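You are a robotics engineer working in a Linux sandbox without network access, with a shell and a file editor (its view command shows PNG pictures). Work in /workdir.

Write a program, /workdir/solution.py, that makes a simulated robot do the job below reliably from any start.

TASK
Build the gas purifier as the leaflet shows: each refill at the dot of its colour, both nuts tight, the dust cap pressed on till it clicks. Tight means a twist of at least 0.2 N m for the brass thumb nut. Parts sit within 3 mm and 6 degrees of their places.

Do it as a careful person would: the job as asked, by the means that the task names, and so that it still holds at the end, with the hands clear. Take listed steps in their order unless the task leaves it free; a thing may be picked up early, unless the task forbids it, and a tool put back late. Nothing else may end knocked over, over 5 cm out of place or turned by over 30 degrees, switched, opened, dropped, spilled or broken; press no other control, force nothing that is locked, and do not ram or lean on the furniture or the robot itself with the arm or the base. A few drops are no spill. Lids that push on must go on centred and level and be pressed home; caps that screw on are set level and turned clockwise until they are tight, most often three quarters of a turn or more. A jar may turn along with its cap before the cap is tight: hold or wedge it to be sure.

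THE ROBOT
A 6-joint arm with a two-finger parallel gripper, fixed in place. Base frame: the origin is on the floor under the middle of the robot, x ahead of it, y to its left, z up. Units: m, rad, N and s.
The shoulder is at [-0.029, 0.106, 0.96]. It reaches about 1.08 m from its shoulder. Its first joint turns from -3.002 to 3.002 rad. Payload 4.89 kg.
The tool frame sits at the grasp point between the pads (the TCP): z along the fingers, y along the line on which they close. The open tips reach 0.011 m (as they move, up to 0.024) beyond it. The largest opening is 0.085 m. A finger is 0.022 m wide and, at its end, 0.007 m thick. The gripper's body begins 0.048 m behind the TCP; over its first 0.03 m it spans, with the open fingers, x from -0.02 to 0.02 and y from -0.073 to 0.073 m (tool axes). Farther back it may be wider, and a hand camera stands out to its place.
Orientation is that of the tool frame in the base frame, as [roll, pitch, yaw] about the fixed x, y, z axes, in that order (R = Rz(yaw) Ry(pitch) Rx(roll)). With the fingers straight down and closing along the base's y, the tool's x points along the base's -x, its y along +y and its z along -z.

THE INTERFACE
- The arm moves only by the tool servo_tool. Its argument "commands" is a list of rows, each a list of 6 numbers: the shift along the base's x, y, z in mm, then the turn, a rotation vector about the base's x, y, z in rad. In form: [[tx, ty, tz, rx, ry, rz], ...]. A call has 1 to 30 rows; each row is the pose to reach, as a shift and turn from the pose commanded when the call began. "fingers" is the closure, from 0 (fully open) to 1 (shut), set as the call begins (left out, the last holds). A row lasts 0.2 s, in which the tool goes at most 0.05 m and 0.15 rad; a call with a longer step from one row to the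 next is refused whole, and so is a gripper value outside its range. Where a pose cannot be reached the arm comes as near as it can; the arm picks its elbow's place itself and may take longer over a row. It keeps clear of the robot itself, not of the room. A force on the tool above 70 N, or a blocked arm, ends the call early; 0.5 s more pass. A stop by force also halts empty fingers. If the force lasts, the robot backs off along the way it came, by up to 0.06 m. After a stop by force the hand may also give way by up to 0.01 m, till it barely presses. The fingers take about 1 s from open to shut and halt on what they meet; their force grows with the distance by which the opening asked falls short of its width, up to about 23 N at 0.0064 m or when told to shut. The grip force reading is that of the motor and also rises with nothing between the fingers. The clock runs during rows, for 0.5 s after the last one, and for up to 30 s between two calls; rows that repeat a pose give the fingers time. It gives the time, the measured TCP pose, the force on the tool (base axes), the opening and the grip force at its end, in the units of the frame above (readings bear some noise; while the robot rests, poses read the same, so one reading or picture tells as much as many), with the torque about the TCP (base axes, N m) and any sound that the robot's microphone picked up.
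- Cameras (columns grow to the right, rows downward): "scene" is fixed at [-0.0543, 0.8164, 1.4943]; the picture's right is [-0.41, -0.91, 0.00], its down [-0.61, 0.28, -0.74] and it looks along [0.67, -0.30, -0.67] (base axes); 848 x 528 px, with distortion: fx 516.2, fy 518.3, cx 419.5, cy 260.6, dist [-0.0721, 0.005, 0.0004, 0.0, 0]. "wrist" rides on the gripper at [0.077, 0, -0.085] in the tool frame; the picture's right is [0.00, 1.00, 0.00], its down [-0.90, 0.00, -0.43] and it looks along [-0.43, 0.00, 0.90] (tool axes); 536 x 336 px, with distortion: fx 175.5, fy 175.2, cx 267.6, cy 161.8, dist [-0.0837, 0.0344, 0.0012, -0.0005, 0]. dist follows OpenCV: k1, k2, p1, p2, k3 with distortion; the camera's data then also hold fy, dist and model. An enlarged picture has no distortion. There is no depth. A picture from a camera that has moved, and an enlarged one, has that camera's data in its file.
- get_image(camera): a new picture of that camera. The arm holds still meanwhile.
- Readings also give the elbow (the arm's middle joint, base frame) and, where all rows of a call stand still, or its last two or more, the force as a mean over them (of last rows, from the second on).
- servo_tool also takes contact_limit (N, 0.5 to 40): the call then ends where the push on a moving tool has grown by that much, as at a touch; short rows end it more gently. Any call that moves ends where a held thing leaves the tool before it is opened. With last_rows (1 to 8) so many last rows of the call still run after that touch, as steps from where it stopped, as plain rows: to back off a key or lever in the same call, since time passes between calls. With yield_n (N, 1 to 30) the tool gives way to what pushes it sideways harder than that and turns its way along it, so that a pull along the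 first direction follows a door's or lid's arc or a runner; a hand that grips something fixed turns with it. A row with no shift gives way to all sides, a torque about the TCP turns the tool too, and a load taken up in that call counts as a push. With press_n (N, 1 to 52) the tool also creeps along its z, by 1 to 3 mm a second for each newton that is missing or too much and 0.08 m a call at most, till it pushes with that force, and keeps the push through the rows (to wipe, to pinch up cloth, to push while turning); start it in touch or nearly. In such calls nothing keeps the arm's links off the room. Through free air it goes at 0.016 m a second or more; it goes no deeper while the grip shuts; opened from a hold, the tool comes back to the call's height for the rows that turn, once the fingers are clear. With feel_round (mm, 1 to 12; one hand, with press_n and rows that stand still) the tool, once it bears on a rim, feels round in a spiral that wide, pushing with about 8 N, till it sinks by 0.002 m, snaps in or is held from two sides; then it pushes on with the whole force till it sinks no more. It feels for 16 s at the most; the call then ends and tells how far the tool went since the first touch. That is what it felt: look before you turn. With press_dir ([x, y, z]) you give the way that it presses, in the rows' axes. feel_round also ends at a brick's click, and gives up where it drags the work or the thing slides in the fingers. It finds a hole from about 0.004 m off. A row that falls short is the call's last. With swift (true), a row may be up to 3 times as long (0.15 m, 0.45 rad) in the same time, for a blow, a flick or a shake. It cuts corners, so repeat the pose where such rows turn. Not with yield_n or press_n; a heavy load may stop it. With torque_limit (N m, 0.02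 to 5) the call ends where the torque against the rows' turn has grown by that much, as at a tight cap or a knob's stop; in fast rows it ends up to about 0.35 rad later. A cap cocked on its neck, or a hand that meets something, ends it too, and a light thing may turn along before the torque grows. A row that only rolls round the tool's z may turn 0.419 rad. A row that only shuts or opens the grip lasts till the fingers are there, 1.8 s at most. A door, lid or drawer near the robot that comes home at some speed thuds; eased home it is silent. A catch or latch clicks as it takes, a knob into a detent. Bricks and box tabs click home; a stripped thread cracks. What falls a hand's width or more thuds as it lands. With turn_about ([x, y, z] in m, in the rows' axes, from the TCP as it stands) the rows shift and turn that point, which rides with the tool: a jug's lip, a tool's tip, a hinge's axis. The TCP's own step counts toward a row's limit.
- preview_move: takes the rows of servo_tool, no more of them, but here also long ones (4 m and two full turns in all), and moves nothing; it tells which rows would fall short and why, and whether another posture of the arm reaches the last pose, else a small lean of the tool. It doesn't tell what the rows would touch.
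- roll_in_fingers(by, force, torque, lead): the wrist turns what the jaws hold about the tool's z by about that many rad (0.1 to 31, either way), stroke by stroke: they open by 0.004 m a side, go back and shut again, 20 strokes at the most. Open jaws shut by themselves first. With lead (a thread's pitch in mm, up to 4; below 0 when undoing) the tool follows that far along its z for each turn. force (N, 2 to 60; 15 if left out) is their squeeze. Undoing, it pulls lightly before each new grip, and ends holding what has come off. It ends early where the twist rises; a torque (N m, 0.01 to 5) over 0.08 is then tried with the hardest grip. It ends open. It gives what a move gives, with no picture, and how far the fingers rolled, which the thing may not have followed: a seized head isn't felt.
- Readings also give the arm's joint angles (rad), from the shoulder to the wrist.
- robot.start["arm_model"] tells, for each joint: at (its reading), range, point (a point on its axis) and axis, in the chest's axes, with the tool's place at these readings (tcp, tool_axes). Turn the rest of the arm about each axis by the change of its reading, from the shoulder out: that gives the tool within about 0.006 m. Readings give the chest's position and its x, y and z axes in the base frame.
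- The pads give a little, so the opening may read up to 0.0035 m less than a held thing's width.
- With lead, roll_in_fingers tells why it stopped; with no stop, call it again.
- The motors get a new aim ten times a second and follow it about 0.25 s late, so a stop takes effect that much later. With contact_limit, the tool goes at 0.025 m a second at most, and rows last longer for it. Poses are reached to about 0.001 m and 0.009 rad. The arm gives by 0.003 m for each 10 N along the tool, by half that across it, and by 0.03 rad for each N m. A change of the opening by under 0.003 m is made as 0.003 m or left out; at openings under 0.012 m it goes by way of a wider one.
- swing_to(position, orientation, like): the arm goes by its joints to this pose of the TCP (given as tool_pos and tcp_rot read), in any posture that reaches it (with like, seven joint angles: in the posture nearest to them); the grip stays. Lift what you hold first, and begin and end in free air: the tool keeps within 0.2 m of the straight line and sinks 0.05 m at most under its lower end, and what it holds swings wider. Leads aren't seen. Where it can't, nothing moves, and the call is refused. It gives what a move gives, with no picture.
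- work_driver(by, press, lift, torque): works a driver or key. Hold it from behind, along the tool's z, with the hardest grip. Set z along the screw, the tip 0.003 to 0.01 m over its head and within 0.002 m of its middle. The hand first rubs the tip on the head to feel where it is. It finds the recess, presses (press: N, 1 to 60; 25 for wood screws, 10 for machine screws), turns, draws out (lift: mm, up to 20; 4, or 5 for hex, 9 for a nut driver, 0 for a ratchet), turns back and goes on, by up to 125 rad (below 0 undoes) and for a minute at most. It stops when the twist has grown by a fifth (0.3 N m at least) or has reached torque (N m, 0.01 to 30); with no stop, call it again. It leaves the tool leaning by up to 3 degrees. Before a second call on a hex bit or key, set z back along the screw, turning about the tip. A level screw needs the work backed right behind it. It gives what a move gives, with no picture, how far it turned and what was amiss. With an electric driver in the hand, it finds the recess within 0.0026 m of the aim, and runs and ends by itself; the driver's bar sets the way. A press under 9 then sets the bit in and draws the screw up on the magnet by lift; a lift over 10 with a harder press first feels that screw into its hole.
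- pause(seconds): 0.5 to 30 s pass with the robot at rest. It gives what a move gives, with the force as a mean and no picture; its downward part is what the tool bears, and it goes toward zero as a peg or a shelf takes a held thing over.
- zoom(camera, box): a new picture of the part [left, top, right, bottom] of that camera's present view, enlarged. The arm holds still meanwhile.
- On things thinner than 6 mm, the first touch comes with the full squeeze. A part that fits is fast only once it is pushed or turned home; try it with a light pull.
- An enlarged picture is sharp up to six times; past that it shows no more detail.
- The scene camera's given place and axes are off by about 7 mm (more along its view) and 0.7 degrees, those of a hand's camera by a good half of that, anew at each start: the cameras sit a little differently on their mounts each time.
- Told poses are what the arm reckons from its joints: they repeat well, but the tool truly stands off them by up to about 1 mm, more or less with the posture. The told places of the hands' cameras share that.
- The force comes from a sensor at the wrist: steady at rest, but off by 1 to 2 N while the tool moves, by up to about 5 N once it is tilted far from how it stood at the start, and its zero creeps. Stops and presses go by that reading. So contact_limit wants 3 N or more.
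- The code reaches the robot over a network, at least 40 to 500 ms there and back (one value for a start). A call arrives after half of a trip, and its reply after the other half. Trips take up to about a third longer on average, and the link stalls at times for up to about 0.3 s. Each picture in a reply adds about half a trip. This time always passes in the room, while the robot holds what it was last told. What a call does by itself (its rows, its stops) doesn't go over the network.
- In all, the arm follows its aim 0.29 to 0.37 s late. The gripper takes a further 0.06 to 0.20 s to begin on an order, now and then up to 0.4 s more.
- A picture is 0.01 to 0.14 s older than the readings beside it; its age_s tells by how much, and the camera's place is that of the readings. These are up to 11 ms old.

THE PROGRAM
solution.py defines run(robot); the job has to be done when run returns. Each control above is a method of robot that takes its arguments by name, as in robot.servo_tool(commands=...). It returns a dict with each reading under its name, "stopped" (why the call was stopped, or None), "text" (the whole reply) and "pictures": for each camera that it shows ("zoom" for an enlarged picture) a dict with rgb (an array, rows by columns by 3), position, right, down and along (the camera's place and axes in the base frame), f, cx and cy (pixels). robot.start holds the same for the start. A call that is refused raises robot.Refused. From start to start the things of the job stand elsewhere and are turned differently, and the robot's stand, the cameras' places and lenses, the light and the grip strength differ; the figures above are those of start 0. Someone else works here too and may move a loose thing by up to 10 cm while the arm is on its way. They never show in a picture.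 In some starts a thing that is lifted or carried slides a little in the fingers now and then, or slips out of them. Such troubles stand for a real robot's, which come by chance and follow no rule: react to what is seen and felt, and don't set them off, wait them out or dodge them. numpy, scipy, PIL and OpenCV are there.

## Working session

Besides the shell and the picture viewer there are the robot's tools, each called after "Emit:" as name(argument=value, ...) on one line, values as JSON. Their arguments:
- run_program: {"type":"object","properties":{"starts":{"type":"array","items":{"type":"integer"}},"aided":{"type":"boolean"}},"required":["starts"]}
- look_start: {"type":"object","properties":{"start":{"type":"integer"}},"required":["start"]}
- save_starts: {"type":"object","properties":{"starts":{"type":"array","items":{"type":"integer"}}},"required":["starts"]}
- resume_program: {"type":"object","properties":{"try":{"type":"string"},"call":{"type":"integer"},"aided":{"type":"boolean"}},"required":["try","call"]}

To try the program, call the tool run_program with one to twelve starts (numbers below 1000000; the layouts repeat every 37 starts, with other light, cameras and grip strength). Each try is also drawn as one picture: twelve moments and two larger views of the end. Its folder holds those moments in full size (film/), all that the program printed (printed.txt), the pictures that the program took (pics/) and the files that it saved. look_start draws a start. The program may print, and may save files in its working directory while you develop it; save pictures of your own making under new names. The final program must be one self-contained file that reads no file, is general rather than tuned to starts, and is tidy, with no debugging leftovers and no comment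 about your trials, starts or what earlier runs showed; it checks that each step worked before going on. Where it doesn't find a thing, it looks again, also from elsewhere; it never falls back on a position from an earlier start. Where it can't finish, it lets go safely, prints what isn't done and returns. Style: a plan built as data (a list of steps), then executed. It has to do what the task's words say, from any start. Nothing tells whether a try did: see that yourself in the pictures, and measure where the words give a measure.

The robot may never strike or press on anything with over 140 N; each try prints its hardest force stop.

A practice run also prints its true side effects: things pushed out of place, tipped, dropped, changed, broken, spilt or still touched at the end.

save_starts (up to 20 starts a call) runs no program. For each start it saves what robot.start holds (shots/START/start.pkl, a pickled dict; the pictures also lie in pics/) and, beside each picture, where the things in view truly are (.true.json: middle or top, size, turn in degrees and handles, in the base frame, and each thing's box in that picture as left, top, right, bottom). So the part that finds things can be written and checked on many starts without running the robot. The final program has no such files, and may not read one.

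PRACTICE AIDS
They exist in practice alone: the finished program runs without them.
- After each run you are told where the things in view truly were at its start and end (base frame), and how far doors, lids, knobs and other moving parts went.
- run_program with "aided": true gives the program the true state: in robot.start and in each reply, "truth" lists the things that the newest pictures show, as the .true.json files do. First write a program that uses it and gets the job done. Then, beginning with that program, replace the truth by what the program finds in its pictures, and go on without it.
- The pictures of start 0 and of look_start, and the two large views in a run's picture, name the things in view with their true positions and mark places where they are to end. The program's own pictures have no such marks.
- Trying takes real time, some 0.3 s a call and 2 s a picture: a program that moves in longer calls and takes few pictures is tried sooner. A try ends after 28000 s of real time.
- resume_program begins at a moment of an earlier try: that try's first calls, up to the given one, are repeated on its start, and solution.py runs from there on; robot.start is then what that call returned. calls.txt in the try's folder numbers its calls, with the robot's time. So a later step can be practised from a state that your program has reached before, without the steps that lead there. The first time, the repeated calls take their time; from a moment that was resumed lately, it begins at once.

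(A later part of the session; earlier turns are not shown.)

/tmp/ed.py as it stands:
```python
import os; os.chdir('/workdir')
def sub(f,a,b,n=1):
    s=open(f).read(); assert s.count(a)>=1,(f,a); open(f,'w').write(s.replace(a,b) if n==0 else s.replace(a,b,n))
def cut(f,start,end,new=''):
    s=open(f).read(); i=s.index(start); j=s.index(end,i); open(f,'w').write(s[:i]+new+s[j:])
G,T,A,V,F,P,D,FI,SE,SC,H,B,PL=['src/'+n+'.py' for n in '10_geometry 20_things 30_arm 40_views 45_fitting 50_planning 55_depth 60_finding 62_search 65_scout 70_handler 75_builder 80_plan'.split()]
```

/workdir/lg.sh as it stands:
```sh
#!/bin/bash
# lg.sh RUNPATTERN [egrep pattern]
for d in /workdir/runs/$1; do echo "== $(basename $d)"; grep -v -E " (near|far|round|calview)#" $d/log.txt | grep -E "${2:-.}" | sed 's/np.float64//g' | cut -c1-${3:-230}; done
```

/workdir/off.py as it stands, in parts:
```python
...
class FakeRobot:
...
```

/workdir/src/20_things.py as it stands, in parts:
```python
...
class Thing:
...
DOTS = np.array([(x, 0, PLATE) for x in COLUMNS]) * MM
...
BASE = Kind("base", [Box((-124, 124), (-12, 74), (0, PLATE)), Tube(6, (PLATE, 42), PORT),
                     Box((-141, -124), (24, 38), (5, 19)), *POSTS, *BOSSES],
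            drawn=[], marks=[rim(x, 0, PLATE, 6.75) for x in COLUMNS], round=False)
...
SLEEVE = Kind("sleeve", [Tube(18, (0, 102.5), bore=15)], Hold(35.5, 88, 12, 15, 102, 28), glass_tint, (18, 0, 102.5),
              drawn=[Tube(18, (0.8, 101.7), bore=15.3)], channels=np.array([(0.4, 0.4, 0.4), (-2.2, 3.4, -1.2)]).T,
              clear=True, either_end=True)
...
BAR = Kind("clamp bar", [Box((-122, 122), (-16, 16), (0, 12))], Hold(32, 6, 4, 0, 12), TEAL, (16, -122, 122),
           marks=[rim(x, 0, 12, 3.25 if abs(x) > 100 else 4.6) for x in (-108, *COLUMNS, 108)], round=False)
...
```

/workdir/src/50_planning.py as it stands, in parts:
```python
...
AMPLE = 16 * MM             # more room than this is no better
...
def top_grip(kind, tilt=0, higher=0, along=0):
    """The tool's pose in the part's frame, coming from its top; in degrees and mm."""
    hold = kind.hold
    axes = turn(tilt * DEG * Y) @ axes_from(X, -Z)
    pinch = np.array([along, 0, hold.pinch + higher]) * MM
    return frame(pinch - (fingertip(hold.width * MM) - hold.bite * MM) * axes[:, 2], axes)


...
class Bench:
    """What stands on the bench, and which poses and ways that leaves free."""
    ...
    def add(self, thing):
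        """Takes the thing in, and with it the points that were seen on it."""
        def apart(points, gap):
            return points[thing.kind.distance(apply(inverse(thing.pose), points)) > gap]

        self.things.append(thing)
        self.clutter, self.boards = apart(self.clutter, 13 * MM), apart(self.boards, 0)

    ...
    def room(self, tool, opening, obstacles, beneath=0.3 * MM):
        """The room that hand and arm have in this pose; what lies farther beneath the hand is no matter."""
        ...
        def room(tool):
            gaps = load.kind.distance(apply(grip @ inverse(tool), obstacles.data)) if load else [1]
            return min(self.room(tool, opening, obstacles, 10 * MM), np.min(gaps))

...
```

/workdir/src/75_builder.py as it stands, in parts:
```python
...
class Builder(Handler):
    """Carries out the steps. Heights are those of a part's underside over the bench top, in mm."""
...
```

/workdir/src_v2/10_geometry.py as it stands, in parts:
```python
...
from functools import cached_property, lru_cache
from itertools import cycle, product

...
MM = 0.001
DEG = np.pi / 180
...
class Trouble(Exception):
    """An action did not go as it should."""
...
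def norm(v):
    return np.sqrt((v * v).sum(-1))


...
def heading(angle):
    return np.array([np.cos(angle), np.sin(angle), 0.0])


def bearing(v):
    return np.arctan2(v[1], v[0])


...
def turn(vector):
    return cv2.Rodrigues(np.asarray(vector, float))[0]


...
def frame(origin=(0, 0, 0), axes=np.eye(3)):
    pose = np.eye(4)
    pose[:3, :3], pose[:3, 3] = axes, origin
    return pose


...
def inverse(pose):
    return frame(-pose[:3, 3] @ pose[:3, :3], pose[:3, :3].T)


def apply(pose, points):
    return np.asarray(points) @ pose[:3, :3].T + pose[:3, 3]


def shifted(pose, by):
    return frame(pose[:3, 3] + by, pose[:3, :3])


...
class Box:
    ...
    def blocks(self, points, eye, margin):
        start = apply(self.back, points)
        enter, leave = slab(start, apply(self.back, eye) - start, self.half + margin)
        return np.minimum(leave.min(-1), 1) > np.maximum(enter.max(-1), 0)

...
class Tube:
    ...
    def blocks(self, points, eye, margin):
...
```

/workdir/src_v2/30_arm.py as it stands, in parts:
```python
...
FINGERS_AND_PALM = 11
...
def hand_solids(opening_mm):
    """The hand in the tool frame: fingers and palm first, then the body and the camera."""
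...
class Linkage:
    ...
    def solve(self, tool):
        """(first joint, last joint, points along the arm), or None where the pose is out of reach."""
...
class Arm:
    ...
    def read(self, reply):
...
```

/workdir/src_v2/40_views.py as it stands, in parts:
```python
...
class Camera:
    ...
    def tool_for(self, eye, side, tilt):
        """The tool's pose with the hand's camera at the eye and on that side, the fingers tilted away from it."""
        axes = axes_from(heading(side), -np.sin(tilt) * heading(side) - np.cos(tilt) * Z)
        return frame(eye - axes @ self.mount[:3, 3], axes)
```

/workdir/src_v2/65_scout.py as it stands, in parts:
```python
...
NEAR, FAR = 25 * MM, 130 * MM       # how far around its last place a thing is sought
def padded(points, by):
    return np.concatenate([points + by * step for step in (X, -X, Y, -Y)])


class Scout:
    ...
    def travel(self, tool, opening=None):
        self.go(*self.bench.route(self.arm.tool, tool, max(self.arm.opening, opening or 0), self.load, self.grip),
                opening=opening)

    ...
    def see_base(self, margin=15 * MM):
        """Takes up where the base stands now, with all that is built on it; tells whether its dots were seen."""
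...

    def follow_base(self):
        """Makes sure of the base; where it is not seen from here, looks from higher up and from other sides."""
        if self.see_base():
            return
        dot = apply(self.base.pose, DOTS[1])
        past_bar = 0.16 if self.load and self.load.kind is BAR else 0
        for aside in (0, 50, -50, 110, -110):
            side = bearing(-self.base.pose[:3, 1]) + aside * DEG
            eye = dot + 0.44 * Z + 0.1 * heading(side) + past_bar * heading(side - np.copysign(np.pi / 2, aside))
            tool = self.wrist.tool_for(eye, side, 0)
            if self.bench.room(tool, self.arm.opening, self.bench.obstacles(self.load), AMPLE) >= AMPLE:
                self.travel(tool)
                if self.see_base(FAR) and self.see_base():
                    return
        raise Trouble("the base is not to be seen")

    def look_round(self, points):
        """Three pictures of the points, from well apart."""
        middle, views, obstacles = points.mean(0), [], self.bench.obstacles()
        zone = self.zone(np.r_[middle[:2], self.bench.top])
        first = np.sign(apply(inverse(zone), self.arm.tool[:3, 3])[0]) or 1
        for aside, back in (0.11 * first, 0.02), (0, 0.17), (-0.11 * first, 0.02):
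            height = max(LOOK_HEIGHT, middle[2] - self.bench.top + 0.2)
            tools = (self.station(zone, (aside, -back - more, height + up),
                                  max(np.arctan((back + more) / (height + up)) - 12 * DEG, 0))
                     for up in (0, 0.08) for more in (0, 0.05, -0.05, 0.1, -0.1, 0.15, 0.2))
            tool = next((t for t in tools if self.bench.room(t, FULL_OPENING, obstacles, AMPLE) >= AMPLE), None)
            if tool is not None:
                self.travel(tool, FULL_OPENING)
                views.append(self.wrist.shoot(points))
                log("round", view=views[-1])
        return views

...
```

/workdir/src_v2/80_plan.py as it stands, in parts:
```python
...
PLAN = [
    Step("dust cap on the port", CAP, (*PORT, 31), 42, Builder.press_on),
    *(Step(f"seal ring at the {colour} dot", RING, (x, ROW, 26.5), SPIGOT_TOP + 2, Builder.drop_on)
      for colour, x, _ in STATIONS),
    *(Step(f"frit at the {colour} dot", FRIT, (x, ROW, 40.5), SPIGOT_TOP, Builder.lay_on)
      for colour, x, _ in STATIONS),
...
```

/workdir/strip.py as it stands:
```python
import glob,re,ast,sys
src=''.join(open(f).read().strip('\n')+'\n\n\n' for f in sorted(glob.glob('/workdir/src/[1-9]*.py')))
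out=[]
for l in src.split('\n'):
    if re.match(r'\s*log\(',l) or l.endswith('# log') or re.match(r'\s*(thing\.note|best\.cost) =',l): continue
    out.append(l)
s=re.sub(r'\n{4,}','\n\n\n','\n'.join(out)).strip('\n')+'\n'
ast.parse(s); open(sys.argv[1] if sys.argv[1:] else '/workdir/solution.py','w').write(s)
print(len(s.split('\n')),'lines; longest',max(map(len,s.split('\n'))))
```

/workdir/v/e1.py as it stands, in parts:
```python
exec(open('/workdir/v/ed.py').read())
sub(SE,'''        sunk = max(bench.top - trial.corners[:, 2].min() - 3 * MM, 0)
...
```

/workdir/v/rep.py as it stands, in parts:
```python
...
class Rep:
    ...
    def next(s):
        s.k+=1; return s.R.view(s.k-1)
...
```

```bash
cd /workdir && sed -n 1,127p src/40_views.py; sed -n 1,95p src/30_arm.py; grep -n "def blocks" -A22 src/10_geometry.py | head -70; grep -n "^BAR\|^BASE\|^DOTS" -A4 src/20_things.py
```

```text
# ---------------------------------------------------------------------------------------------
# Pictures
# ---------------------------------------------------------------------------------------------

def camera_pose(picture):
    return frame(picture["position"], np.stack([picture[k] for k in ("right", "down", "along")], 1))


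def pick_pixels(image, pixels):
    flat = np.ascontiguousarray(pixels.reshape(-1, 2), np.float32)
    rows = -(-len(flat) // 256)
    grid = np.resize(flat, (rows, 256, 2))
    values = cv2.remap(image, grid, None, cv2.INTER_LINEAR, borderMode=cv2.BORDER_REPLICATE)
    return values.reshape(rows * 256, -1)[:len(flat)].reshape(*pixels.shape[:-1], *image.shape[2:])


class View:
    """A picture without distortion, with the robot's pose at that time."""

    def __init__(self, camera, picture, tool, opening):
        self.camera, self.rgb, self.tool = camera, picture["rgb"], tool
        self.told, self.f = camera_pose(picture), picture["f"]
        if camera.name == "wrist":      # its place is taken from the tool's, by which the arm is steered
            self.told[:3, 3] = tool[:3, 3] - self.told[:3, :3] @ inverse(camera.mount)[:3, 3]
        self.centre = np.array([picture["cx"], picture["cy"]])
        self.size = np.array(self.rgb.shape[1::-1])
        self.hand = hand_solids(round(opening / MM))
        self.tints = {}

    @property
    def pose(self):
        return self.told @ self.camera.pose

    @property
    def eye(self):
        return self.pose[:3, 3]

    def project(self, points):
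        local = apply(inverse(self.pose), points)
        return self.centre + self.f * local[..., :2] / np.maximum(local[..., 2:], 1e-3)

    def rays(self, pixels):
        flat = (pixels - self.centre) / self.f
        return np.concatenate([flat, np.ones_like(flat[..., :1])], -1) @ self.pose[:3, :3].T

    def inside(self, pixels, border=1):
        return ((pixels >= border) & (pixels < self.size - 1 - border)).all(-1)

    def scale(self, point):
        """Pixels for each metre at that point."""
        return self.f / max(apply(inverse(self.pose), point)[2], 0.05)

    @cached_property
    def logs(self):
        return np.log(cv2.GaussianBlur(self.rgb.astype(np.float32), (0, 0), 0.8) + 12)

    @cached_property
    def colours(self):
        """Lightness, redness and blueness, as logarithms and against the bench top."""
        red, green, blue = cv2.split(self.logs - self.camera.white.astype(np.float32))
        return green, red - green, blue - green

    def tint(self, rule):
        if rule not in self.tints:
            self.tints[rule] = rule(*self.colours).astype(np.float16)
        return self.tints[rule].astype(np.float32)

    def past(self, solids):
        """1 on the pixels that look past these solids, each of which is given by its corners."""
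        mask = np.ones(self.rgb.shape[:2], np.uint8)
        for corners in solids:
            corners = corners[apply(inverse(self.pose), corners)[:, 2] > 5 * MM]
            if len(corners) > 2:
                hull = cv2.convexHull(np.clip(self.project(corners), -9999, 9999).astype(np.int32))
                cv2.fillConvexPoly(mask, hull, 0)
        return cv2.erode(mask, np.ones((9, 9), np.uint8))

    @cached_property
    def clear(self):
        """1 where the fingers do not hide the bench."""
        return self.past(apply(self.tool, solid.corners) for solid in self.hand[:FINGERS_AND_PALM])

    def shows(self, pixels):
        column, row = np.moveaxis(np.clip(pixels, 0, self.size - 1).astype(int), -1, 0)
        return self.inside(pixels) & (self.clear[row, column] > 0)


class Camera:
    """One of the two cameras. Its pose is how it truly sits against the place that it is told at."""

    def __init__(self, arm, name):
        self.arm, self.name, self.lens = arm, name, arm.robot.start["pictures"][name]
        self.mount, self.size = camera_pose(self.lens), np.array(self.lens["rgb"].shape[1::-1])
        if name == "wrist":
            self.mount = inverse(arm.tool) @ self.mount
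        self.pose = np.eye(4)
        self.balance(self.lens["rgb"])

    def balance(self, *pictures):
        """Takes the bright part of these pictures, which is the bench top, for white."""
        pixels = np.concatenate([rgb[::3, ::3].reshape(-1, 3) for rgb in pictures])
        self.white = np.log(np.median(pixels[pixels[:, 1] >= np.percentile(pixels[:, 1], 70)], 0) + 12.0)

    def shoot(self, points):
        """An enlarged picture that takes in the points."""
        told = self.arm.tool @ self.mount if self.name == "wrist" else self.mount
        local = apply(inverse(told @ self.pose), points)
        flat = local[:, :2] / np.maximum(local[:, 2:], 0.3 * norm(local)[:, None])
        square = np.minimum((flat ** 2).sum(1, keepdims=True), 2)
        flat *= 1 + self.lens["dist"][0] * square + self.lens["dist"][1] * square ** 2
        pixels = np.clip(flat * self.lens["f"] + [self.lens["cx"], self.lens["cy"]], 0, self.size)
        low, high = pixels.min(0), pixels.max(0)
        return self.crop((low + high) / 2 / self.size, ((high - low) / self.size).max())

    def crop(self, middle, share):
        """An enlarged picture of that share of the field's width."""
        half = self.size * np.clip(share, 1 / 6, 0.98) / 2
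        middle = np.clip(middle * self.size, half, self.size - half)
        box = np.rint(np.r_[middle - half, middle + half]).astype(int).tolist()
        return View(self, self.arm.robot.zoom(camera=self.name, box=box)["pictures"]["zoom"],
                    self.arm.tool, self.arm.opening)

    def tool_for(self, eye, side, tilt):
        """The tool's pose with the hand's camera at the eye and on that side, the fingers tilted away from it."""
        axes = axes_from(heading(side), -np.sin(tilt) * heading(side) - np.cos(tilt) * Z)
        return frame(eye - axes @ self.mount[:3, 3], axes)

# ---------------------------------------------------------------------------------------------
# The arm and the hand
# ---------------------------------------------------------------------------------------------

FULL_OPENING = 85 * MM
ROW_SHIFT, ROW_TURN = 48 * MM, 0.145
LINK_RADIUS = 48 * MM
FINGERS_AND_PALM = 11


def fingertip(opening):
    """How far the fingertips reach beyond the TCP."""
    return np.sqrt((57.15 * MM) ** 2 - (opening / 2 - 5.2 * MM) ** 2) - 32.4 * MM


def link(start, end, half_width):
    """A finger's link between two (y, z) points, in mm."""
    start, end = np.array(start), np.array(end)
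    (y, z), half = (start + end) / 2, norm(end - start) / 2 + 4
    return Box((-half_width, half_width), (y - half, y + half), (z - 6, z + 6),
               bearing(end - start) * X)


@lru_cache(None)
def hand_solids(opening_mm):
    """The hand in the tool frame: fingers and palm first, then the body and the camera."""
    half, tip = opening_mm / 2, fingertip(opening_mm * MM) / MM
    knuckle_y, knuckle_z = (np.interp(opening_mm, (0, 38, 85), v)
                            for v in ((57, 62, 63.5), (-65, -75, -89)))
    solids = []
    for s in (-1, 1):
        solids += [Box((-11, 11), (s * half, s * (half + 7)), (tip - 38, tip)),
                   Box((-8, 8), (s * (half + 7), s * (half + 13.5)), (tip - 45, tip - 6)),
                   link((s * (half + 7.5), tip - 44), (s * (half + 26), tip - 50), 14),
                   link((s * (half + 26), tip - 50), (s * knuckle_y, knuckle_z), 14),
                   link((s * 12.7, -79), (s * (half + 7.5), tip - 44), 19)]
    return solids + [Box((-15, 15), (-42, 42), (-103, -50)),
                     Tube(38, (-190, -103)),
                     Box((-55, -31), (-15, 15), (-123, -85)),
                     Box((34, 74), (-6, 6), (-121, -110), -25 * DEG * Y),
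                     Box((68, 94), (-14, 14), (-114, -87), -25 * DEG * Y)]


@lru_cache(None)
def hand_corners(opening_mm):
    return np.concatenate([solid.corners for solid in hand_solids(opening_mm)])


class Linkage:
    """The arm's inverse kinematics, in the elbow-up posture in which it starts."""

    def __init__(self, start):
        model = start["arm_model"]
        point, across = np.array(model["point"]), np.array(model["axis"][1])

        def gap(a, b):
            return norm(cross(b - a, across))

        self.root = point[0] + start["chest position"]
        self.upper, self.fore = gap(point[1], point[3]), gap(point[3], point[4])
        self.offset, self.wrist = (point[5] - point[0]) @ across, abs((point[6] - point[5]) @ model["axis"][5])
        self.hand = abs((model["tcp"] - point[5]) @ model["axis"][6])
        self.roll_limit = model["range"][6][1] - 0.1

    def solve(self, tool):
        """(first joint, last joint, points along the arm), or None where the pose is out of reach."""
        x, z = tool[:3, 0], tool[:3, 2]
        centre = tool[:3, 3] - self.hand * z - self.root
        if norm(centre[:2]) < 0.27:
            return None
        first = bearing(centre) - np.arcsin(self.offset / norm(centre[:2]))
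        out, across = heading(first), heading(first + np.pi / 2)
        if abs(z @ across) > 0.9:
            return None
        pivot = unit(cross(z, across))
        wrist = centre - self.wrist * pivot - self.offset * across
        span = norm(wrist)
        last = np.arctan2(-x @ cross(z, pivot), -x @ pivot)
        if not 0.25 < span < self.upper + self.fore - 12 * MM or abs(last) > self.roll_limit:
            return None
        lean = np.arctan2(wrist @ out, wrist[2]) - np.arccos(
            (self.upper ** 2 + span ** 2 - self.fore ** 2) / (2 * self.upper * span))
        elbow = self.upper * (np.sin(lean) * out + np.cos(lean) * Z)
        knee = wrist + self.offset * across
        bones = [(elbow, wrist), (wrist - 0.02 * across, knee), (knee - 0.02 * pivot, centre),
                 (centre - 0.02 * z, centre + 0.03 * z)]
        points = [a + (b - a) * np.arange(count + 1)[:, None] / count for (a, b), count in zip(bones, (16, 6, 5, 2))]
        return first, last, np.concatenate(points) + self.root

    def blend(self, start, end):
        """The straight way between two poses, as a function; the wrist keeps within its range."""
        leans = [swing(-Z, pose[:3, 2]) for pose in (start, end)]
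        spins = [bearing(lean.T @ pose[:3, 0]) for lean, pose in zip(leans, (start, end))]
        spin = wrap(spins[1] - spins[0])
137:    def blocks(self, points, eye, margin):
138-        start = apply(self.back, points)
139-        enter, leave = slab(start, apply(self.back, eye) - start, self.half + margin)
140-        return np.minimum(leave.min(-1), 1) > np.maximum(enter.max(-1), 0)
141-
142-    def edges(self, eye):
143-        return [line(self.corners[a], self.corners[a | bit])
144-                for a in range(8) for bit in (1, 2, 4) if not a & bit]
145-
146-    def skin(self, spacing):
147-        grids = [np.linspace(-h, h, int(np.ceil(2 * h / spacing)) + 1) for h in self.half]
148-        points = np.stack(np.meshgrid(*grids), -1).reshape(-1, 3)
149-        return apply(self.pose, points[np.isclose(np.abs(points), self.half).any(1)])
150-
151-
152-class Tube:
153-    """An upright cylinder, with a bore or without; sizes in mm."""
154-
155-    def __init__(self, radius, z, at=(0, 0), bore=0):
156-        self.radius, self.bore = radius * MM, bore * MM
157-        self.middle = np.array([*at, (z[0] + z[1]) / 2]) * MM
158-        self.half = (z[1] - z[0]) / 2 * MM
159-        self.corners = np.concatenate([circle(self.middle + s * self.half * Z, self.radius, 16)[0]
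--
167:    def blocks(self, points, eye, margin):
168-        start, step = points - self.middle, eye - points
169-        speed = (step[:, :2] ** 2).sum(1) + 1e-12
170-        nearest = -(start[:, :2] * step[:, :2]).sum(1) / speed
171-        miss = norm(start[:, :2] + nearest[:, None] * step[:, :2])
172-
173-        def within(radius):
174-            width = np.sqrt(np.maximum(radius ** 2 - miss ** 2, 0) / speed)
175-            return nearest - width, nearest + width
176-
177-        enter, leave = slab(start[:, 2], step[:, 2], self.half + margin)
178-        near, far = within(self.radius + margin)
179-        enter, leave = np.maximum(np.maximum(enter, near), 0), np.minimum(np.minimum(leave, far), 1)
180-        near, far = within(max(self.bore - margin, 0) if self.bore else 0)
181-        return (leave > enter) & ((enter < near) | (leave > far))
182-
183-    def edges(self, eye):
184-        ends = [self.middle - self.half * Z, self.middle + self.half * Z]
185-        found = [circle(end, r) for end in ends for r in (self.radius, self.bore) if r]
186-        level = (eye - self.middle) * [1, 1, 0]
187-        if norm(level) > 1.05 * self.radius:
188-            for side in (-1, 1):
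189-                angle = bearing(level) + side * np.arccos(self.radius / norm(level))
141:DOTS = np.array([(x, 0, PLATE) for x in COLUMNS]) * MM
142-POSTS = [solid for x in (-108, 108)
143-         for solid in (Tube(6, (PLATE, 146), (x, ROW)), Tube(3, (146, STUD_TOP), (x, ROW)))]
144-BOSSES = [solid for x in COLUMNS for solid in (Tube(13.7, (PLATE, BOSS_TOP - 2), (x, ROW)),
145-                                               Tube(4, (BOSS_TOP - 2, SPIGOT_TOP), (x, ROW)))]
146:BASE = Kind("base", [Box((-124, 124), (-12, 74), (0, PLATE)), Tube(6, (PLATE, 42), PORT),
147-                     Box((-141, -124), (24, 38), (5, 19)), *POSTS, *BOSSES],
148-            drawn=[], marks=[rim(x, 0, PLATE, 6.75) for x in COLUMNS], round=False)
149-
150-CAP = Kind("dust cap", [Tube(7.5, (0, 15))], Hold(15, 10, 5, 15, 15, 0), YELLOW, (7.5, 0, 16),
--
166:BAR = Kind("clamp bar", [Box((-122, 122), (-16, 16), (0, 12))], Hold(32, 6, 4, 0, 12), TEAL, (16, -122, 122),
167-           marks=[rim(x, 0, 12, 3.25 if abs(x) > 100 else 4.6) for x in (-108, *COLUMNS, 108)], round=False)
168-NUT = Kind("thumb nut", [Tube(6.7, (0, 4)), Tube(13.5, (4, 14), bore=3.4)], Hold(26.8, 9, 4, 0, 14),
169-           BRASS, (13.5, 4, 14), drawn=[Tube(13.45, (4.4, 13.9), bore=3.4)],
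170-           telltales=[rim(0, 0, -0.5, 7), rim(0, 0, 4, 7.2)], holder=[Tube(2.5, (0, 8))])
```

```bash
cd /workdir && head -20 src/10_geometry.py | grep import; cat > v/e.py <<'EOF'
exec(open('/workdir/v/ed.py').read())
cut(SC,"    def follow_base(self):","    def look_round(self, points):",'''    def sees(self, tool, points):
        """Whether the hand's camera would see the points from that pose, past the hand, its load and the purifier."""
        camera = tool @ self.wrist.mount
        local = apply(inverse(camera), points)
        blockers = [(thing.pose, thing.kind.solids) for thing in self.bench.things if thing.built_in]
        blockers += [(tool, hand_solids(round(self.arm.opening / MM))[:FINGERS_AND_PALM])]
        blockers += [(tool @ inverse(self.grip), self.load.kind.solids)] if self.load else []
        return (np.abs(local[:, :2]) < local[:, 2:] * [0.9, 0.65]).all() and not any(
            solid.blocks(apply(inverse(pose), points), apply(inverse(pose), camera[:3, 3]), 2 * MM).any()
            for pose, solids in blockers for solid in solids)

    def viewpoints(self):
        """Roomy poses, well apart, from which the base's dots should show; the high ones in front of it first."""
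        dots, front = padded(apply(self.base.pose, DOTS + 3 * MM * Z), 8 * MM), bearing(-self.base.pose[:3, 1])
        obstacles, turns, eyes = self.bench.obstacles(self.load), sorted(range(-150, 181, 30), key=abs), []
        for height, away, side, swivel in product((0.44, 0.36, 0.29), (0.1, 0.17, 0.24, 0), turns, turns):
            eye = dots.mean(0) + height * Z + away * heading(front + side * DEG)
            tool = self.wrist.tool_for(eye, front + (side + swivel) * DEG, 0)
            load = apply(tool @ inverse(self.grip), self.load.kind.skin) if self.load else [eye]
            if (all(norm(eye - other) > 0.12 for other in eyes) and self.arm.linkage.solve(shifted(tool, 10 * MM * Z))
                    and self.sees(tool, dots) and obstacles.query(load)[0].min() >= AMPLE
                    and self.bench.room(tool, self.arm.opening, obstacles, AMPLE) >= AMPLE):
                eyes.append(eye)
                yield tool

    def follow_base(self):
        """Makes sure of the base; where it is not seen from here, looks from higher up and from other sides."""
        if self.see_base():
            return
        for tool in islice(self.viewpoints(), 6):
            self.travel(tool)
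            if self.see_base(FAR) and self.see_base():
                return
        raise Trouble("the base is not to be seen")

''')
sub(G,"from itertools import cycle, product","from itertools import cycle, islice, product")
EOF
python3 v/e.py; grep -n itertools src/*.py; cat dev.sh src/dev_run.py
cat > v/t.py <<'EOF'
exec(open('/workdir/off.py').read())
for n in list(range(int(sys.argv[1]),37,2))+([111] if sys.argv[1]=='0' else []):
    st=pickle.load(open(f'shots/{n}/start.pkl','rb')); S=Builder(FakeRobot(st))
    J=json.load(open(glob.glob(f'shots/{n}/**/*scene.true.json',recursive=True)[0])); J=J if isinstance(J,list) else J['things']
    b=next(t for t in J if 'base' in t['name']); yaw=[v for k,v in b.items() if 'turn' in k][0]*DEG; A=turn(yaw*Z)
    S.base=Thing(BASE,frame(np.r_[b['middle'][:2],.751]-A@np.array([-8.5,31,0])*MM,A),built_in=True)
    S.bench=Bench(S.arm.linkage,.75); S.bench.add(S.base)
    for stp in PLAN[:16]: S.bench.add(Thing(stp.kind,S.base.pose@frame(np.array(stp.seat)*MM),built_in=True))
    out=[]
    for kind in BAR,SLEEVE,None:
        S.load=kind and Thing(kind,np.eye(4)); S.grip=kind and top_grip(kind); S.arm.reply=dict(S.arm.reply,opening=.033); t0=time.time()
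        try: S.arm.opening=.033
        except Exception: pass
        v=list(islice(S.viewpoints(),6)); dot=apply(S.base.pose,DOTS[1])
        e=v and apply(v[0],S.wrist.mount[:3,3])-dot
        out.append(f"{len(v)} {np.round([norm(e[:2]),e[2]],2) if v else ''} {time.time()-t0:.1f}s")
    print(n,round(yaw/DEG),*out,sep=' | ',flush=True)
EOF
(timeout 60 python3 v/t.py 0 > /tmp/a.txt 2>&1 &  timeout 60 python3 v/t.py 1 > /tmp/b.txt 2>&1; wait); cat /tmp/a.txt /tmp/b.txt
```

```text
from contextlib import suppress
from dataclasses import dataclass, field, replace
from functools import cached_property, lru_cache
from itertools import cycle, product
import cv2
import numpy as np
from numpy.lib.stride_tricks import sliding_window_view
from scipy import ndimage
from scipy.spatial import ConvexHull, KDTree
from scipy.spatial.transform import Rotation
src/10_geometry.py:9:from itertools import cycle, islice, product
#!/bin/bash
# dev.sh [RUNDIR STEP|-] [ONLY python expr] [runfile]
cd /workdir; : > /tmp/dev_state.py
if [ -n "$1" ] && [ "$1" != "-" ]; then f=$(ls runs/$1/ck$(printf %02d $2)_*); echo "STATE='$(base64 -w0 $f)'" >> /tmp/dev_state.py; echo $f; fi
[ -n "$3" ] && echo "ONLY=$3" >> /tmp/dev_state.py
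./build.sh src/dev_log.py src/dev_ckpt.py /tmp/dev_state.py ${4:-src/dev_run.py}

def run(robot):
    import traceback
    first=0
    if STATE: B,first=restore(robot,STATE)
    else: B=Builder(Counted(robot,robot.start))
    ROBOT[0]=B
    try:
        if not STATE: B.survey()
        for k,step in enumerate(PLAN):
            if k<first or (ONLY and k not in ONLY): continue
            log('STEP',k,step.title,'call',CALLS[0]); checkpoint(B,k)
            try: B.carry_out(step)
            except Trouble as e: print('FAILED',step.title,e); log('FAILED',step.title,e)
        checkpoint(B,k+1); log('DONE'); print('all done')
    except Exception as e:
        traceback.print_exc(); log('ERROR',repr(e))
    try: B.withdraw()
    except Exception as e: log('ERROR',repr(e))
    dump(B.robot)
Traceback (most recent call last):
  File "/workdir/v/t.py", line 5, in <module>
    b=next(t for t in J if 'base' in t['name']); yaw=[v for k,v in b.items() if 'turn' in k][0]*DEG; A=turn(yaw*Z)
                                                     ~~~~~~~~~~~~~~~~~~~~~~~~~~~~~~~~~~~~~~~^^^
IndexError: list index out of range
Traceback (most recent call last):
  File "/workdir/v/t.py", line 5, in <module>
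    b=next(t for t in J if 'base' in t['name']); yaw=[v for k,v in b.items() if 'turn' in k][0]*DEG; A=turn(yaw*Z)
                                                     ~~~~~~~~~~~~~~~~~~~~~~~~~~~~~~~~~~~~~~~^^^
IndexError: list index out of range
```

```bash
cd /workdir && python3 -c "
import json,glob
J=json.load(open(glob.glob('shots/111/**/*scene.true.json',recursive=True)[0])); J=J if isinstance(J,list) else J['things']; print(J[0])"
sed -i "s/yaw=\[v for k,v in b.items() if 'turn' in k\]\[0\]\*DEG/yaw=[v for k,v in b.items() if 'turn' in k or 'yaw' in k or 'deg' in k][0]*DEG/" v/t.py
(timeout 50 python3 v/t.py 0 > /tmp/a.txt 2>&1 &  timeout 50 python3 v/t.py 1 > /tmp/b.txt 2>&1; wait); cat /tmp/a.txt /tmp/b.txt
```

```text
{'name': 'purifier base', 'centre': [0.663, 0.518, 0.838], 'size': [0.265, 0.086, 0.175], 'yaw': 160.0, 'tilt': 0, 'foot_top_z': [0.75, 0.925], 'box': [403, 195, 525, 321]}
Traceback (most recent call last):
  File "/workdir/v/t.py", line 6, in <module>
    S.base=Thing(BASE,frame(np.r_[b['middle'][:2],.751]-A@np.array([-8.5,31,0])*MM,A),built_in=True)
                                  ~^^^^^^^^^^
KeyError: 'middle'
Traceback (most recent call last):
  File "/workdir/v/t.py", line 6, in <module>
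    S.base=Thing(BASE,frame(np.r_[b['middle'][:2],.751]-A@np.array([-8.5,31,0])*MM,A),built_in=True)
                                  ~^^^^^^^^^^
KeyError: 'middle'
```

```bash
cd /workdir && sed -i "s/b\['middle'\]/b['centre']/" v/t.py
(timeout 50 python3 v/t.py 0 > /tmp/a.txt 2>&1 &  timeout 50 python3 v/t.py 1 > /tmp/b.txt 2>&1; wait); cat /tmp/a.txt /tmp/b.txt
```

```text
0 | 160 | 5 [0.17 0.44] 5.2s | 6 [0.1  0.44] 0.6s | 6 [0.1  0.44] 0.6s
2 | -65 | 6 [0.1  0.44] 0.5s | 6 [0.1  0.44] 0.2s | 6 [0.1  0.44] 0.1s
4 | 68 | 6 [0.1  0.44] 1.0s | 6 [0.1  0.44] 0.2s | 6 [0.1  0.44] 0.2s
6 | -11 | 6 [0.17 0.44] 0.5s | 6 [0.1  0.44] 0.2s | 6 [0.1  0.44] 0.1s
8 | 150 | 6 [0.17 0.44] 1.4s | 6 [0.1  0.44] 0.2s | 6 [0.1  0.44] 0.1s
10 | -116 | 6 [0.1  0.44] 0.5s | 6 [0.1  0.44] 0.2s | 6 [0.1  0.44] 0.1s
12 | -21 | 6 [0.17 0.44] 0.7s | 6 [0.1  0.44] 0.2s | 6 [0.1  0.44] 0.2s
14 | -45 | 6 [0.1  0.44] 0.5s | 6 [0.1  0.44] 0.2s | 6 [0.1  0.44] 0.1s
16 | -106 | 6 [0.17 0.44] 0.8s | 6 [0.1  0.44] 0.3s | 6 [0.1  0.44] 0.2s
18 | 46 | 6 [0.17 0.44] 2.2s | 6 [0.1  0.44] 0.2s | 6 [0.1  0.44] 0.1s
20 | -34 | 6 [0.1  0.44] 0.5s | 6 [0.1  0.44] 0.2s | 6 [0.1  0.44] 0.1s
22 | -54 | 6 [0.1  0.44] 0.5s | 6 [0.1  0.44] 0.2s | 6 [0.1  0.44] 0.1s
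24 | -44 | 6 [0.1  0.44] 0.7s | 6 [0.1  0.44] 0.3s | 6 [0.1  0.44] 0.2s
26 | -22 | 6 [0.1  0.44] 0.7s | 6 [0.1  0.44] 0.3s | 6 [0.1  0.44] 0.2s
28 | -45 | 6 [0.1  0.44] 0.7s | 6 [0.1  0.44] 0.3s | 6 [0.1  0.44] 0.2s
30 | -28 | 6 [0.1  0.44] 0.5s | 6 [0.1  0.44] 0.2s | 6 [0.1  0.44] 0.1s
32 | -111 | 6 [0.1  0.44] 0.7s | 6 [0.1  0.44] 0.3s | 6 [0.1  0.44] 0.1s
34 | -47 | 6 [0.1  0.44] 0.3s | 6 [0.1  0.44] 0.1s | 6 [0.1  0.44] 0.1s
36 | 71 | 6 [0.1  0.44] 0.3s | 6 [0.1  0.44] 0.2s | 6 [0.1  0.44] 0.1s
111 | 160 | 5 [0.17 0.44] 1.2s | 6 [0.1  0.44] 0.5s | 6 [0.1  0.44] 0.4s
1 | 62 | 6 [0.1  0.44] 3.7s | 6 [0.1  0.44] 0.3s | 6 [0.1  0.44] 0.2s
3 | -135 | 6 [0.17 0.44] 1.8s | 6 [0.1  0.44] 0.4s | 6 [0.1  0.44] 0.3s
5 | -24 | 6 [0.1  0.44] 0.9s | 6 [0.1  0.44] 0.4s | 6 [0.1  0.44] 0.2s
7 | -86 | 6 [0.17 0.44] 0.9s | 6 [0.1  0.44] 0.2s | 6 [0.1  0.44] 0.1s
9 | -35 | 6 [0.17 0.44] 0.5s | 6 [0.1  0.44] 0.2s | 6 [0.1  0.44] 0.1s
11 | -64 | 6 [0.1  0.44] 0.5s | 6 [0.1  0.44] 0.2s | 6 [0.1  0.44] 0.1s
13 | -105 | 6 [0.1  0.44] 0.5s | 6 [0.1  0.44] 0.2s | 6 [0.1  0.44] 0.1s
15 | 13 | 6 [0.17 0.44] 0.6s | 6 [0.1  0.44] 0.2s | 6 [0.1  0.44] 0.1s
17 | -51 | 6 [0.1  0.44] 0.4s | 6 [0.1  0.44] 0.2s | 6 [0.1  0.44] 0.2s
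19 | -46 | 6 [0.1  0.44] 0.5s | 6 [0.1  0.44] 0.2s | 6 [0.1  0.44] 0.1s
21 | -18 | 6 [0.1  0.44] 0.5s | 6 [0.1  0.44] 0.2s | 6 [0.1  0.44] 0.2s
23 | -55 | 6 [0.17 0.44] 0.7s | 6 [0.1  0.44] 0.2s | 6 [0.1  0.44] 0.1s
25 | 58 | 6 [0.17 0.44] 2.3s | 6 [0.1  0.44] 0.2s | 6 [0.1  0.44] 0.1s
27 | -49 | 6 [0.1  0.44] 0.4s | 6 [0.1  0.44] 0.2s | 6 [0.1  0.44] 0.1s
29 | -134 | 6 [0.1  0.44] 0.5s | 6 [0.1  0.44] 0.2s | 6 [0.1  0.44] 0.1s
31 | -135 | 6 [0.17 0.44] 0.5s | 6 [0.1  0.44] 0.2s | 6 [0.1  0.44] 0.1s
33 | 39 | 6 [0.17 0.44] 0.5s | 6 [0.1  0.44] 0.2s | 6 [0.1  0.44] 0.1s
35 | -44 | 6 [0.1  0.44] 0.4s | 6 [0.1  0.44] 0.1s | 6 [0.1  0.44] 0.1s
```

```bash
cd /workdir && python3 strip.py final_v4.py && ./dev.sh - - "[16]" src/dev_run.py
```

```text
2332 lines; longest 120
```

Emit:
run_program(starts=[0,18,7,25], aided=true)

```text
start 0: the program ran to its end; ended at 129 s after 71 calls; force stops 0; side effects: none; picture: runs/063_start0/film.png
truly, at the start (base frame, m): purifier base middle [0.662, 0.518, 0.838], turned 160.0 degrees; red seal ring middle [0.316, 0.699, 0.768], turned -48.0 degrees; bronze frit middle [0.368, 0.745, 0.768], turned -48.0 degrees; blue moisture refill middle [0.569, 0.732, 0.794], turned -38.0 degrees; clear sleeve middle [0.893, 0.386, 0.809], turned 33.0 degrees; sleeve head middle [0.779, 0.374, 0.772], turned 81.0 degrees; red seal ring middle [0.366, 0.643, 0.768], turned -48.0 degrees; bronze frit middle [0.418, 0.689, 0.768], turned -48.0 degrees; green oxygen refill middle [0.494, 0.809, 0.794], turned -31.0 degrees; clear sleeve middle [0.989, 0.42, 0.801], turned 163.0 degrees; sleeve head middle [0.859, 0.308, 0.772], turned -45.0 degrees; red seal ring middle [0.416, 0.587, 0.768], turned -48.0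 degrees; bronze frit middle [0.468, 0.634, 0.768], turned -48.0 degrees; black hydrocarbon refill middle [0.517, 0.755, 0.794], turned 144.0 degrees; clear sleeve middle [0.929, 0.48, 0.801], turned -27.0 degrees; sleeve head middle [0.912, 0.255, 0.772], turned -45.0 degrees
truly, at the end (base frame, m): purifier base middle [0.662, 0.518, 0.838], turned 160.0 degrees; red seal ring middle [0.316, 0.699, 0.768], turned -48.0 degrees; bronze frit middle [0.368, 0.745, 0.768], turned -48.0 degrees; blue moisture refill middle [0.569, 0.732, 0.794], turned -38.0 degrees; clear sleeve middle [0.893, 0.386, 0.809], turned 33.0 degrees; sleeve head middle [0.779, 0.374, 0.772], turned 81.0 degrees; red seal ring middle [0.366, 0.643, 0.768], turned -48.0 degrees; bronze frit middle [0.418, 0.689, 0.768], turned -48.0 degrees; green oxygen refill middle [0.494, 0.809, 0.794], turned -31.0 degrees; clear sleeve middle [0.989, 0.42, 0.801], turned 163.0 degrees; sleeve head middle [0.859, 0.308, 0.772], turned -45.0 degrees; red seal ring middle [0.416, 0.587, 0.768], turned -48.0 degrees; bronze frit middle [0.468, 0.634, 0.768], turned -48.0 degrees; black hydrocarbon refill middle [0.517, 0.755, 0.794], turned 144.0 degrees; clear sleeve middle [0.929, 0.48, 0.801], turned -27.0 degrees; sleeve head middle [0.912, 0.255, 0.772], turned -45.0 degrees
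all done

start 18: the program ran to its end; ended at 156 s after 69 calls; force stops 0; side effects: none; picture: runs/063_start18/film.png
truly, at the start (base frame, m): purifier base middle [0.546, 0.534, 0.838], turned 46.0 degrees; red seal ring middle [0.255, 0.7, 0.768], turned -45.0 degrees; bronze frit middle [0.304, 0.75, 0.768], turned -45.0 degrees; blue moisture refill middle [0.484, 0.757, 0.794], turned -16.0 degrees; clear sleeve middle [0.749, 0.552, 0.801], turned -84.0 degrees; sleeve head middle [0.735, 0.361, 0.772], turned -45.0 degrees; red seal ring middle [0.308, 0.647, 0.768], turned -45.0 degrees; bronze frit middle [0.357, 0.697, 0.768], turned -45.0 degrees; green oxygen refill middle [0.29, 0.905, 0.786], turned 151.0 degrees; clear sleeve middle [1.008, 0.266, 0.801], turned 55.0 degrees; sleeve head middle [0.788, 0.308, 0.772], turned -45.0 degrees; red seal ring middle [0.361, 0.594, 0.768], turned -45.0 degrees; bronze frit middle [0.41, 0.643, 0.768], turned -45.0 degrees; black hydrocarbon refill middle [0.371, 0.836, 0.794], turned -74.0 degrees; clear sleeve middle [0.904, 0.442, 0.801], turned -110.0 degrees; sleeve head middle [0.841, 0.255, 0.772], turned -45.0 degrees
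truly, at the end (base frame, m): purifier base middle [0.546, 0.534, 0.838], turned 46.0 degrees; red seal ring middle [0.255, 0.7, 0.768], turned -45.0 degrees; bronze frit middle [0.304, 0.75, 0.768], turned -45.0 degrees; blue moisture refill middle [0.484, 0.757, 0.794], turned -16.0 degrees; clear sleeve middle [0.749, 0.552, 0.801], turned -84.0 degrees; sleeve head middle [0.735, 0.361, 0.772], turned -45.0 degrees; red seal ring middle [0.308, 0.647, 0.768], turned -45.0 degrees; bronze frit middle [0.357, 0.697, 0.768], turned -45.0 degrees; green oxygen refill middle [0.29, 0.905, 0.786], turned 151.0 degrees; clear sleeve middle [1.008, 0.266, 0.801], turned 55.0 degrees; sleeve head middle [0.788, 0.308, 0.772], turned -45.0 degrees; red seal ring middle [0.361, 0.594, 0.768], turned -45.0 degrees; bronze frit middle [0.41, 0.643, 0.768], turned -45.0 degrees; black hydrocarbon refill middle [0.371, 0.836, 0.794], turned -74.0 degrees; clear sleeve middle [0.904, 0.442, 0.801], turned -110.0 degrees; sleeve head middle [0.841, 0.255, 0.772], turned -45.0 degrees
all done

start 7: the program ran to its end; ended at 135 s after 68 calls; force stops 0; side effects: none; picture: runs/063_start7/film.png
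truly, at the start (base frame, m): purifier base middle [0.534, 0.521, 0.838], turned -86.0 degrees; red seal ring middle [0.224, 0.73, 0.768], turned -42.0 degrees; bronze frit middle [0.271, 0.782, 0.768], turned -42.0 degrees; blue moisture refill middle [0.435, 0.827, 0.794], turned -4.0 degrees; clear sleeve middle [0.938, 0.247, 0.801], turned -9.0 degrees; sleeve head middle [0.747, 0.412, 0.772], turned -154.0 degrees; red seal ring middle [0.28, 0.68, 0.768], turned -42.0 degrees; bronze frit middle [0.327, 0.732, 0.768], turned -42.0 degrees; green oxygen refill middle [0.371, 0.84, 0.794], turned 47.0 degrees; clear sleeve middle [0.862, 0.463, 0.801], turned 7.0 degrees; sleeve head middle [0.726, 0.356, 0.772], turned 40.0 degrees; red seal ring middle [0.336, 0.63, 0.768], turned -42.0 degrees; bronze frit middle [0.383, 0.682, 0.768], turned -42.0 degrees; black hydrocarbon refill middle [0.387, 0.799, 0.794], turned -42.0 degrees; clear sleeve middle [0.947, 0.375, 0.801], turned 21.0 degrees; sleeve head middle [0.836, 0.32, 0.772], turned 170.0 degrees
truly, at the end (base frame, m): purifier base middle [0.534, 0.521, 0.838], turned -86.0 degrees; red seal ring middle [0.224, 0.73, 0.768], turned -42.0 degrees; bronze frit middle [0.271, 0.782, 0.768], turned -42.0 degrees; blue moisture refill middle [0.435, 0.827, 0.794], turned -4.0 degrees; clear sleeve middle [0.938, 0.247, 0.801], turned -9.0 degrees; sleeve head middle [0.747, 0.412, 0.772], turned -154.0 degrees; red seal ring middle [0.28, 0.68, 0.768], turned -42.0 degrees; bronze frit middle [0.327, 0.732, 0.768], turned -42.0 degrees; green oxygen refill middle [0.371, 0.84, 0.794], turned 47.0 degrees; clear sleeve middle [0.862, 0.463, 0.801], turned 7.0 degrees; sleeve head middle [0.726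, 0.356, 0.772], turned 40.0 degrees; red seal ring middle [0.336, 0.63, 0.768], turned -42.0 degrees; bronze frit middle [0.383, 0.682, 0.768], turned -42.0 degrees; black hydrocarbon refill middle [0.387, 0.799, 0.794], turned -42.0 degrees; clear sleeve middle [0.947, 0.375, 0.801], turned 21.0 degrees; sleeve head middle [0.836, 0.32, 0.772], turned 169.0 degrees
all done

start 25: the program ran to its end; ended at 155 s after 72 calls; force stops 0; side effects: none; picture: runs/063_start25/film.png
truly, at the start (base frame, m): purifier base middle [0.539, 0.53, 0.838], turned 58.0 degrees; red seal ring middle [0.255, 0.7, 0.768], turned -45.0 degrees; bronze frit middle [0.304, 0.75, 0.768], turned -45.0 degrees; blue moisture refill middle [0.511, 0.796, 0.771], turned 92.0 degrees; clear sleeve middle [1.001, 0.269, 0.801], turned 43.0 degrees; sleeve head middle [0.735, 0.361, 0.772], turned -45.0 degrees; red seal ring middle [0.308, 0.647, 0.768], turned -45.0 degrees; bronze frit middle [0.357, 0.697, 0.768], turned -45.0 degrees; green oxygen refill middle [0.355, 0.839, 0.794], turned -98.0 degrees; clear sleeve middle [0.852, 0.471, 0.801], turned 57.0 degrees; sleeve head middle [0.788, 0.308, 0.772], turned -45.0 degrees; red seal ring middle [0.361, 0.594, 0.768], turned -45.0 degrees; bronze frit middle [0.41, 0.643, 0.768], turned -45.0 degrees; black hydrocarbon refill middle [0.419, 0.81, 0.794], turned -36.0 degrees; clear sleeve middle [0.776, 0.45, 0.809], turned -89.0 degrees; sleeve head middle [0.853, 0.293, 0.772], turned 30.0 degrees
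truly, at the end (base frame, m): purifier base middle [0.539, 0.53, 0.838], turned 58.0 degrees; red seal ring middle [0.255, 0.7, 0.768], turned -45.0 degrees; bronze frit middle [0.304, 0.75, 0.768], turned -45.0 degrees; blue moisture refill middle [0.511, 0.796, 0.771], turned 92.0 degrees; clear sleeve middle [1.001, 0.269, 0.801], turned 43.0 degrees; sleeve head middle [0.735, 0.361, 0.772], turned -45.0 degrees; red seal ring middle [0.308, 0.647, 0.768], turned -45.0 degrees; bronze frit middle [0.357, 0.697, 0.768], turned -45.0 degrees; green oxygen refill middle [0.355, 0.839, 0.794], turned -98.0 degrees; clear sleeve middle [0.852, 0.471, 0.801], turned 57.0 degrees; sleeve head middle [0.788, 0.308, 0.772], turned -45.0 degrees; red seal ring middle [0.361, 0.594, 0.768], turned -45.0 degrees; bronze frit middle [0.41, 0.643, 0.768], turned -45.0 degrees; black hydrocarbon refill middle [0.419, 0.81, 0.794], turned -36.0 degrees; clear sleeve middle [0.776, 0.45, 0.809], turned -89.0 degrees; sleeve head middle [0.853, 0.293, 0.772], turned 30.0 degrees
all done
```

```bash
cd /workdir && cp final_v4.py solution.py; ./lg.sh '06[3-9]_*' 'STEP|base|carry|load|miss|lined|lower|feel|top|TROUBLE|FAILED|ERROR|DONE|stage' 150 | head -120
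```

```text
== 063_start0
  48.2 STEP 16 clamp bar over the studs call 42
  81.9 carry 10.53 0 0
 101.2 base#25 0.00 [0.00 0.00 0.00] [0.00 0.00 0.00] -0.00
 106.8 base#26 0.89 [1.00 1.00 1.00] [0.03 -0.08 -0.03] 6.09
 106.8 base#27 1.00 [1.00 1.00 1.00] [0.59 0.03 -0.08] -6.23
 106.8 load#28 0.81 [0.81 0.77 0.47] [-0.61 -0.35 0.12] [-0.01 -0.33 0.09] 32.00
 114.7 load#29 0.82 [0.82 0.80 0.46] [-0.51 -0.33 0.19] [0.00 -0.22 0.04] 32.00
 116.5 miss 0.38 1.33
 116.5 lined [0.18 0.03 32.91]
 120.2 lower [-0.63 -0.37 0.11] [0.20 0.50 -1.40] [-0.09 0.05 0.01]
 126.4 top 0.09 [0.60 0.20 1.10]
 127.6 DONE 
== 063_start18
  68.3 STEP 16 clamp bar over the studs call 42
 106.5 carry 1.88 0 180
 128.4 base#25 0.92 [1.00 1.00 1.00] [-0.07 0.16 -0.25] -1.26
 128.4 load#26 0.56 [0.54 0.56 0.46 0.34 0.50 0.16 0.34 0.18 0.22] [0.39 -0.02 1.59] [-0.00 -0.66 0.21] 32.10
 134.9 load#27 0.59 [0.58 0.59 0.45 0.41 0.53 0.26 0.39 0.17 0.25] [0.16 -0.02 1.43] [-0.00 -0.20 0.17] 32.10
 138.3 miss 1.03 1.86
 139.8 miss 0.27 0.20
 139.8 lined [-0.22 -0.06 32.83]
 144.0 lower [0.76 -0.21 -0.47] [-0.30 0.00 -1.70] [-0.02 -0.02 0.02]
 152.1 top -0.71 [0.20 0.20 1.50]
 153.6 DONE 
== 063_start25
  64.9 STEP 16 clamp bar over the studs call 42
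 104.5 carry 18.73 0 180
 126.5 base#25 1.00 [1.00 1.00 1.00] [-0.03 0.08 -0.15] -0.13
 126.5 load#26 0.65 [0.64 0.65 0.45] [0.06 0.63 1.54] [-0.01 -0.37 -0.19] 31.90
 131.7 load#27 0.63 [0.61 0.63 0.47] [-0.23 0.65 2.00] [-0.01 -0.47 0.08] 31.90
 134.1 miss 0.57 0.39
 135.5 miss 1.10 0.39
 136.9 miss 0.73 1.37
 138.3 miss 0.55 1.75
 139.8 miss 0.34 0.82
 139.8 lined [-0.12 0.26 32.20]
 144.0 lower [-0.62 0.21 0.23] [0.40 -0.40 -2.10] [0.09 0.07 0.03]
 151.5 top 0.60 [0.70 -0.50 0.40]
 152.9 DONE 
== 063_start7
  55.3 STEP 16 clamp bar over the studs call 42
  94.3 carry 6.59 0 0
 115.7 base#25 1.00 [1.00 1.00 1.00] [-0.14 -0.03 -0.17] 0.18
 115.7 load#26 0.76 [0.76 0.71 0.36] [0.07 -0.49 -0.15] [-0.00 0.26 0.01] 32.10
 119.9 load#27 0.83 [0.83 0.79 0.33] [0.17 -0.60 -0.23] [0.01 0.00 -0.11] 32.10
 121.8 miss 0.25 0.48
 121.8 lined [0.04 -0.09 33.01]
 125.6 lower [0.46 0.18 0.61] [-0.10 0.20 -2.60] [-0.04 -0.02 0.00]
 132.3 top 0.10 [0.20 0.20 0.40]
 133.5 DONE 
```

```bash
cd /workdir && python3 strip.py && cmp solution.py final_v4.py && python3 v/unused.py solution.py | grep -v "const _"; awk 'length>120' solution.py; grep -c "log(" solution.py; cp -r src src_v4
```

```text
2332 lines; longest 120
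unused def run
unused local glass_tint light
unused local edges eye
unused local rule light
undefined rest 519
2
```

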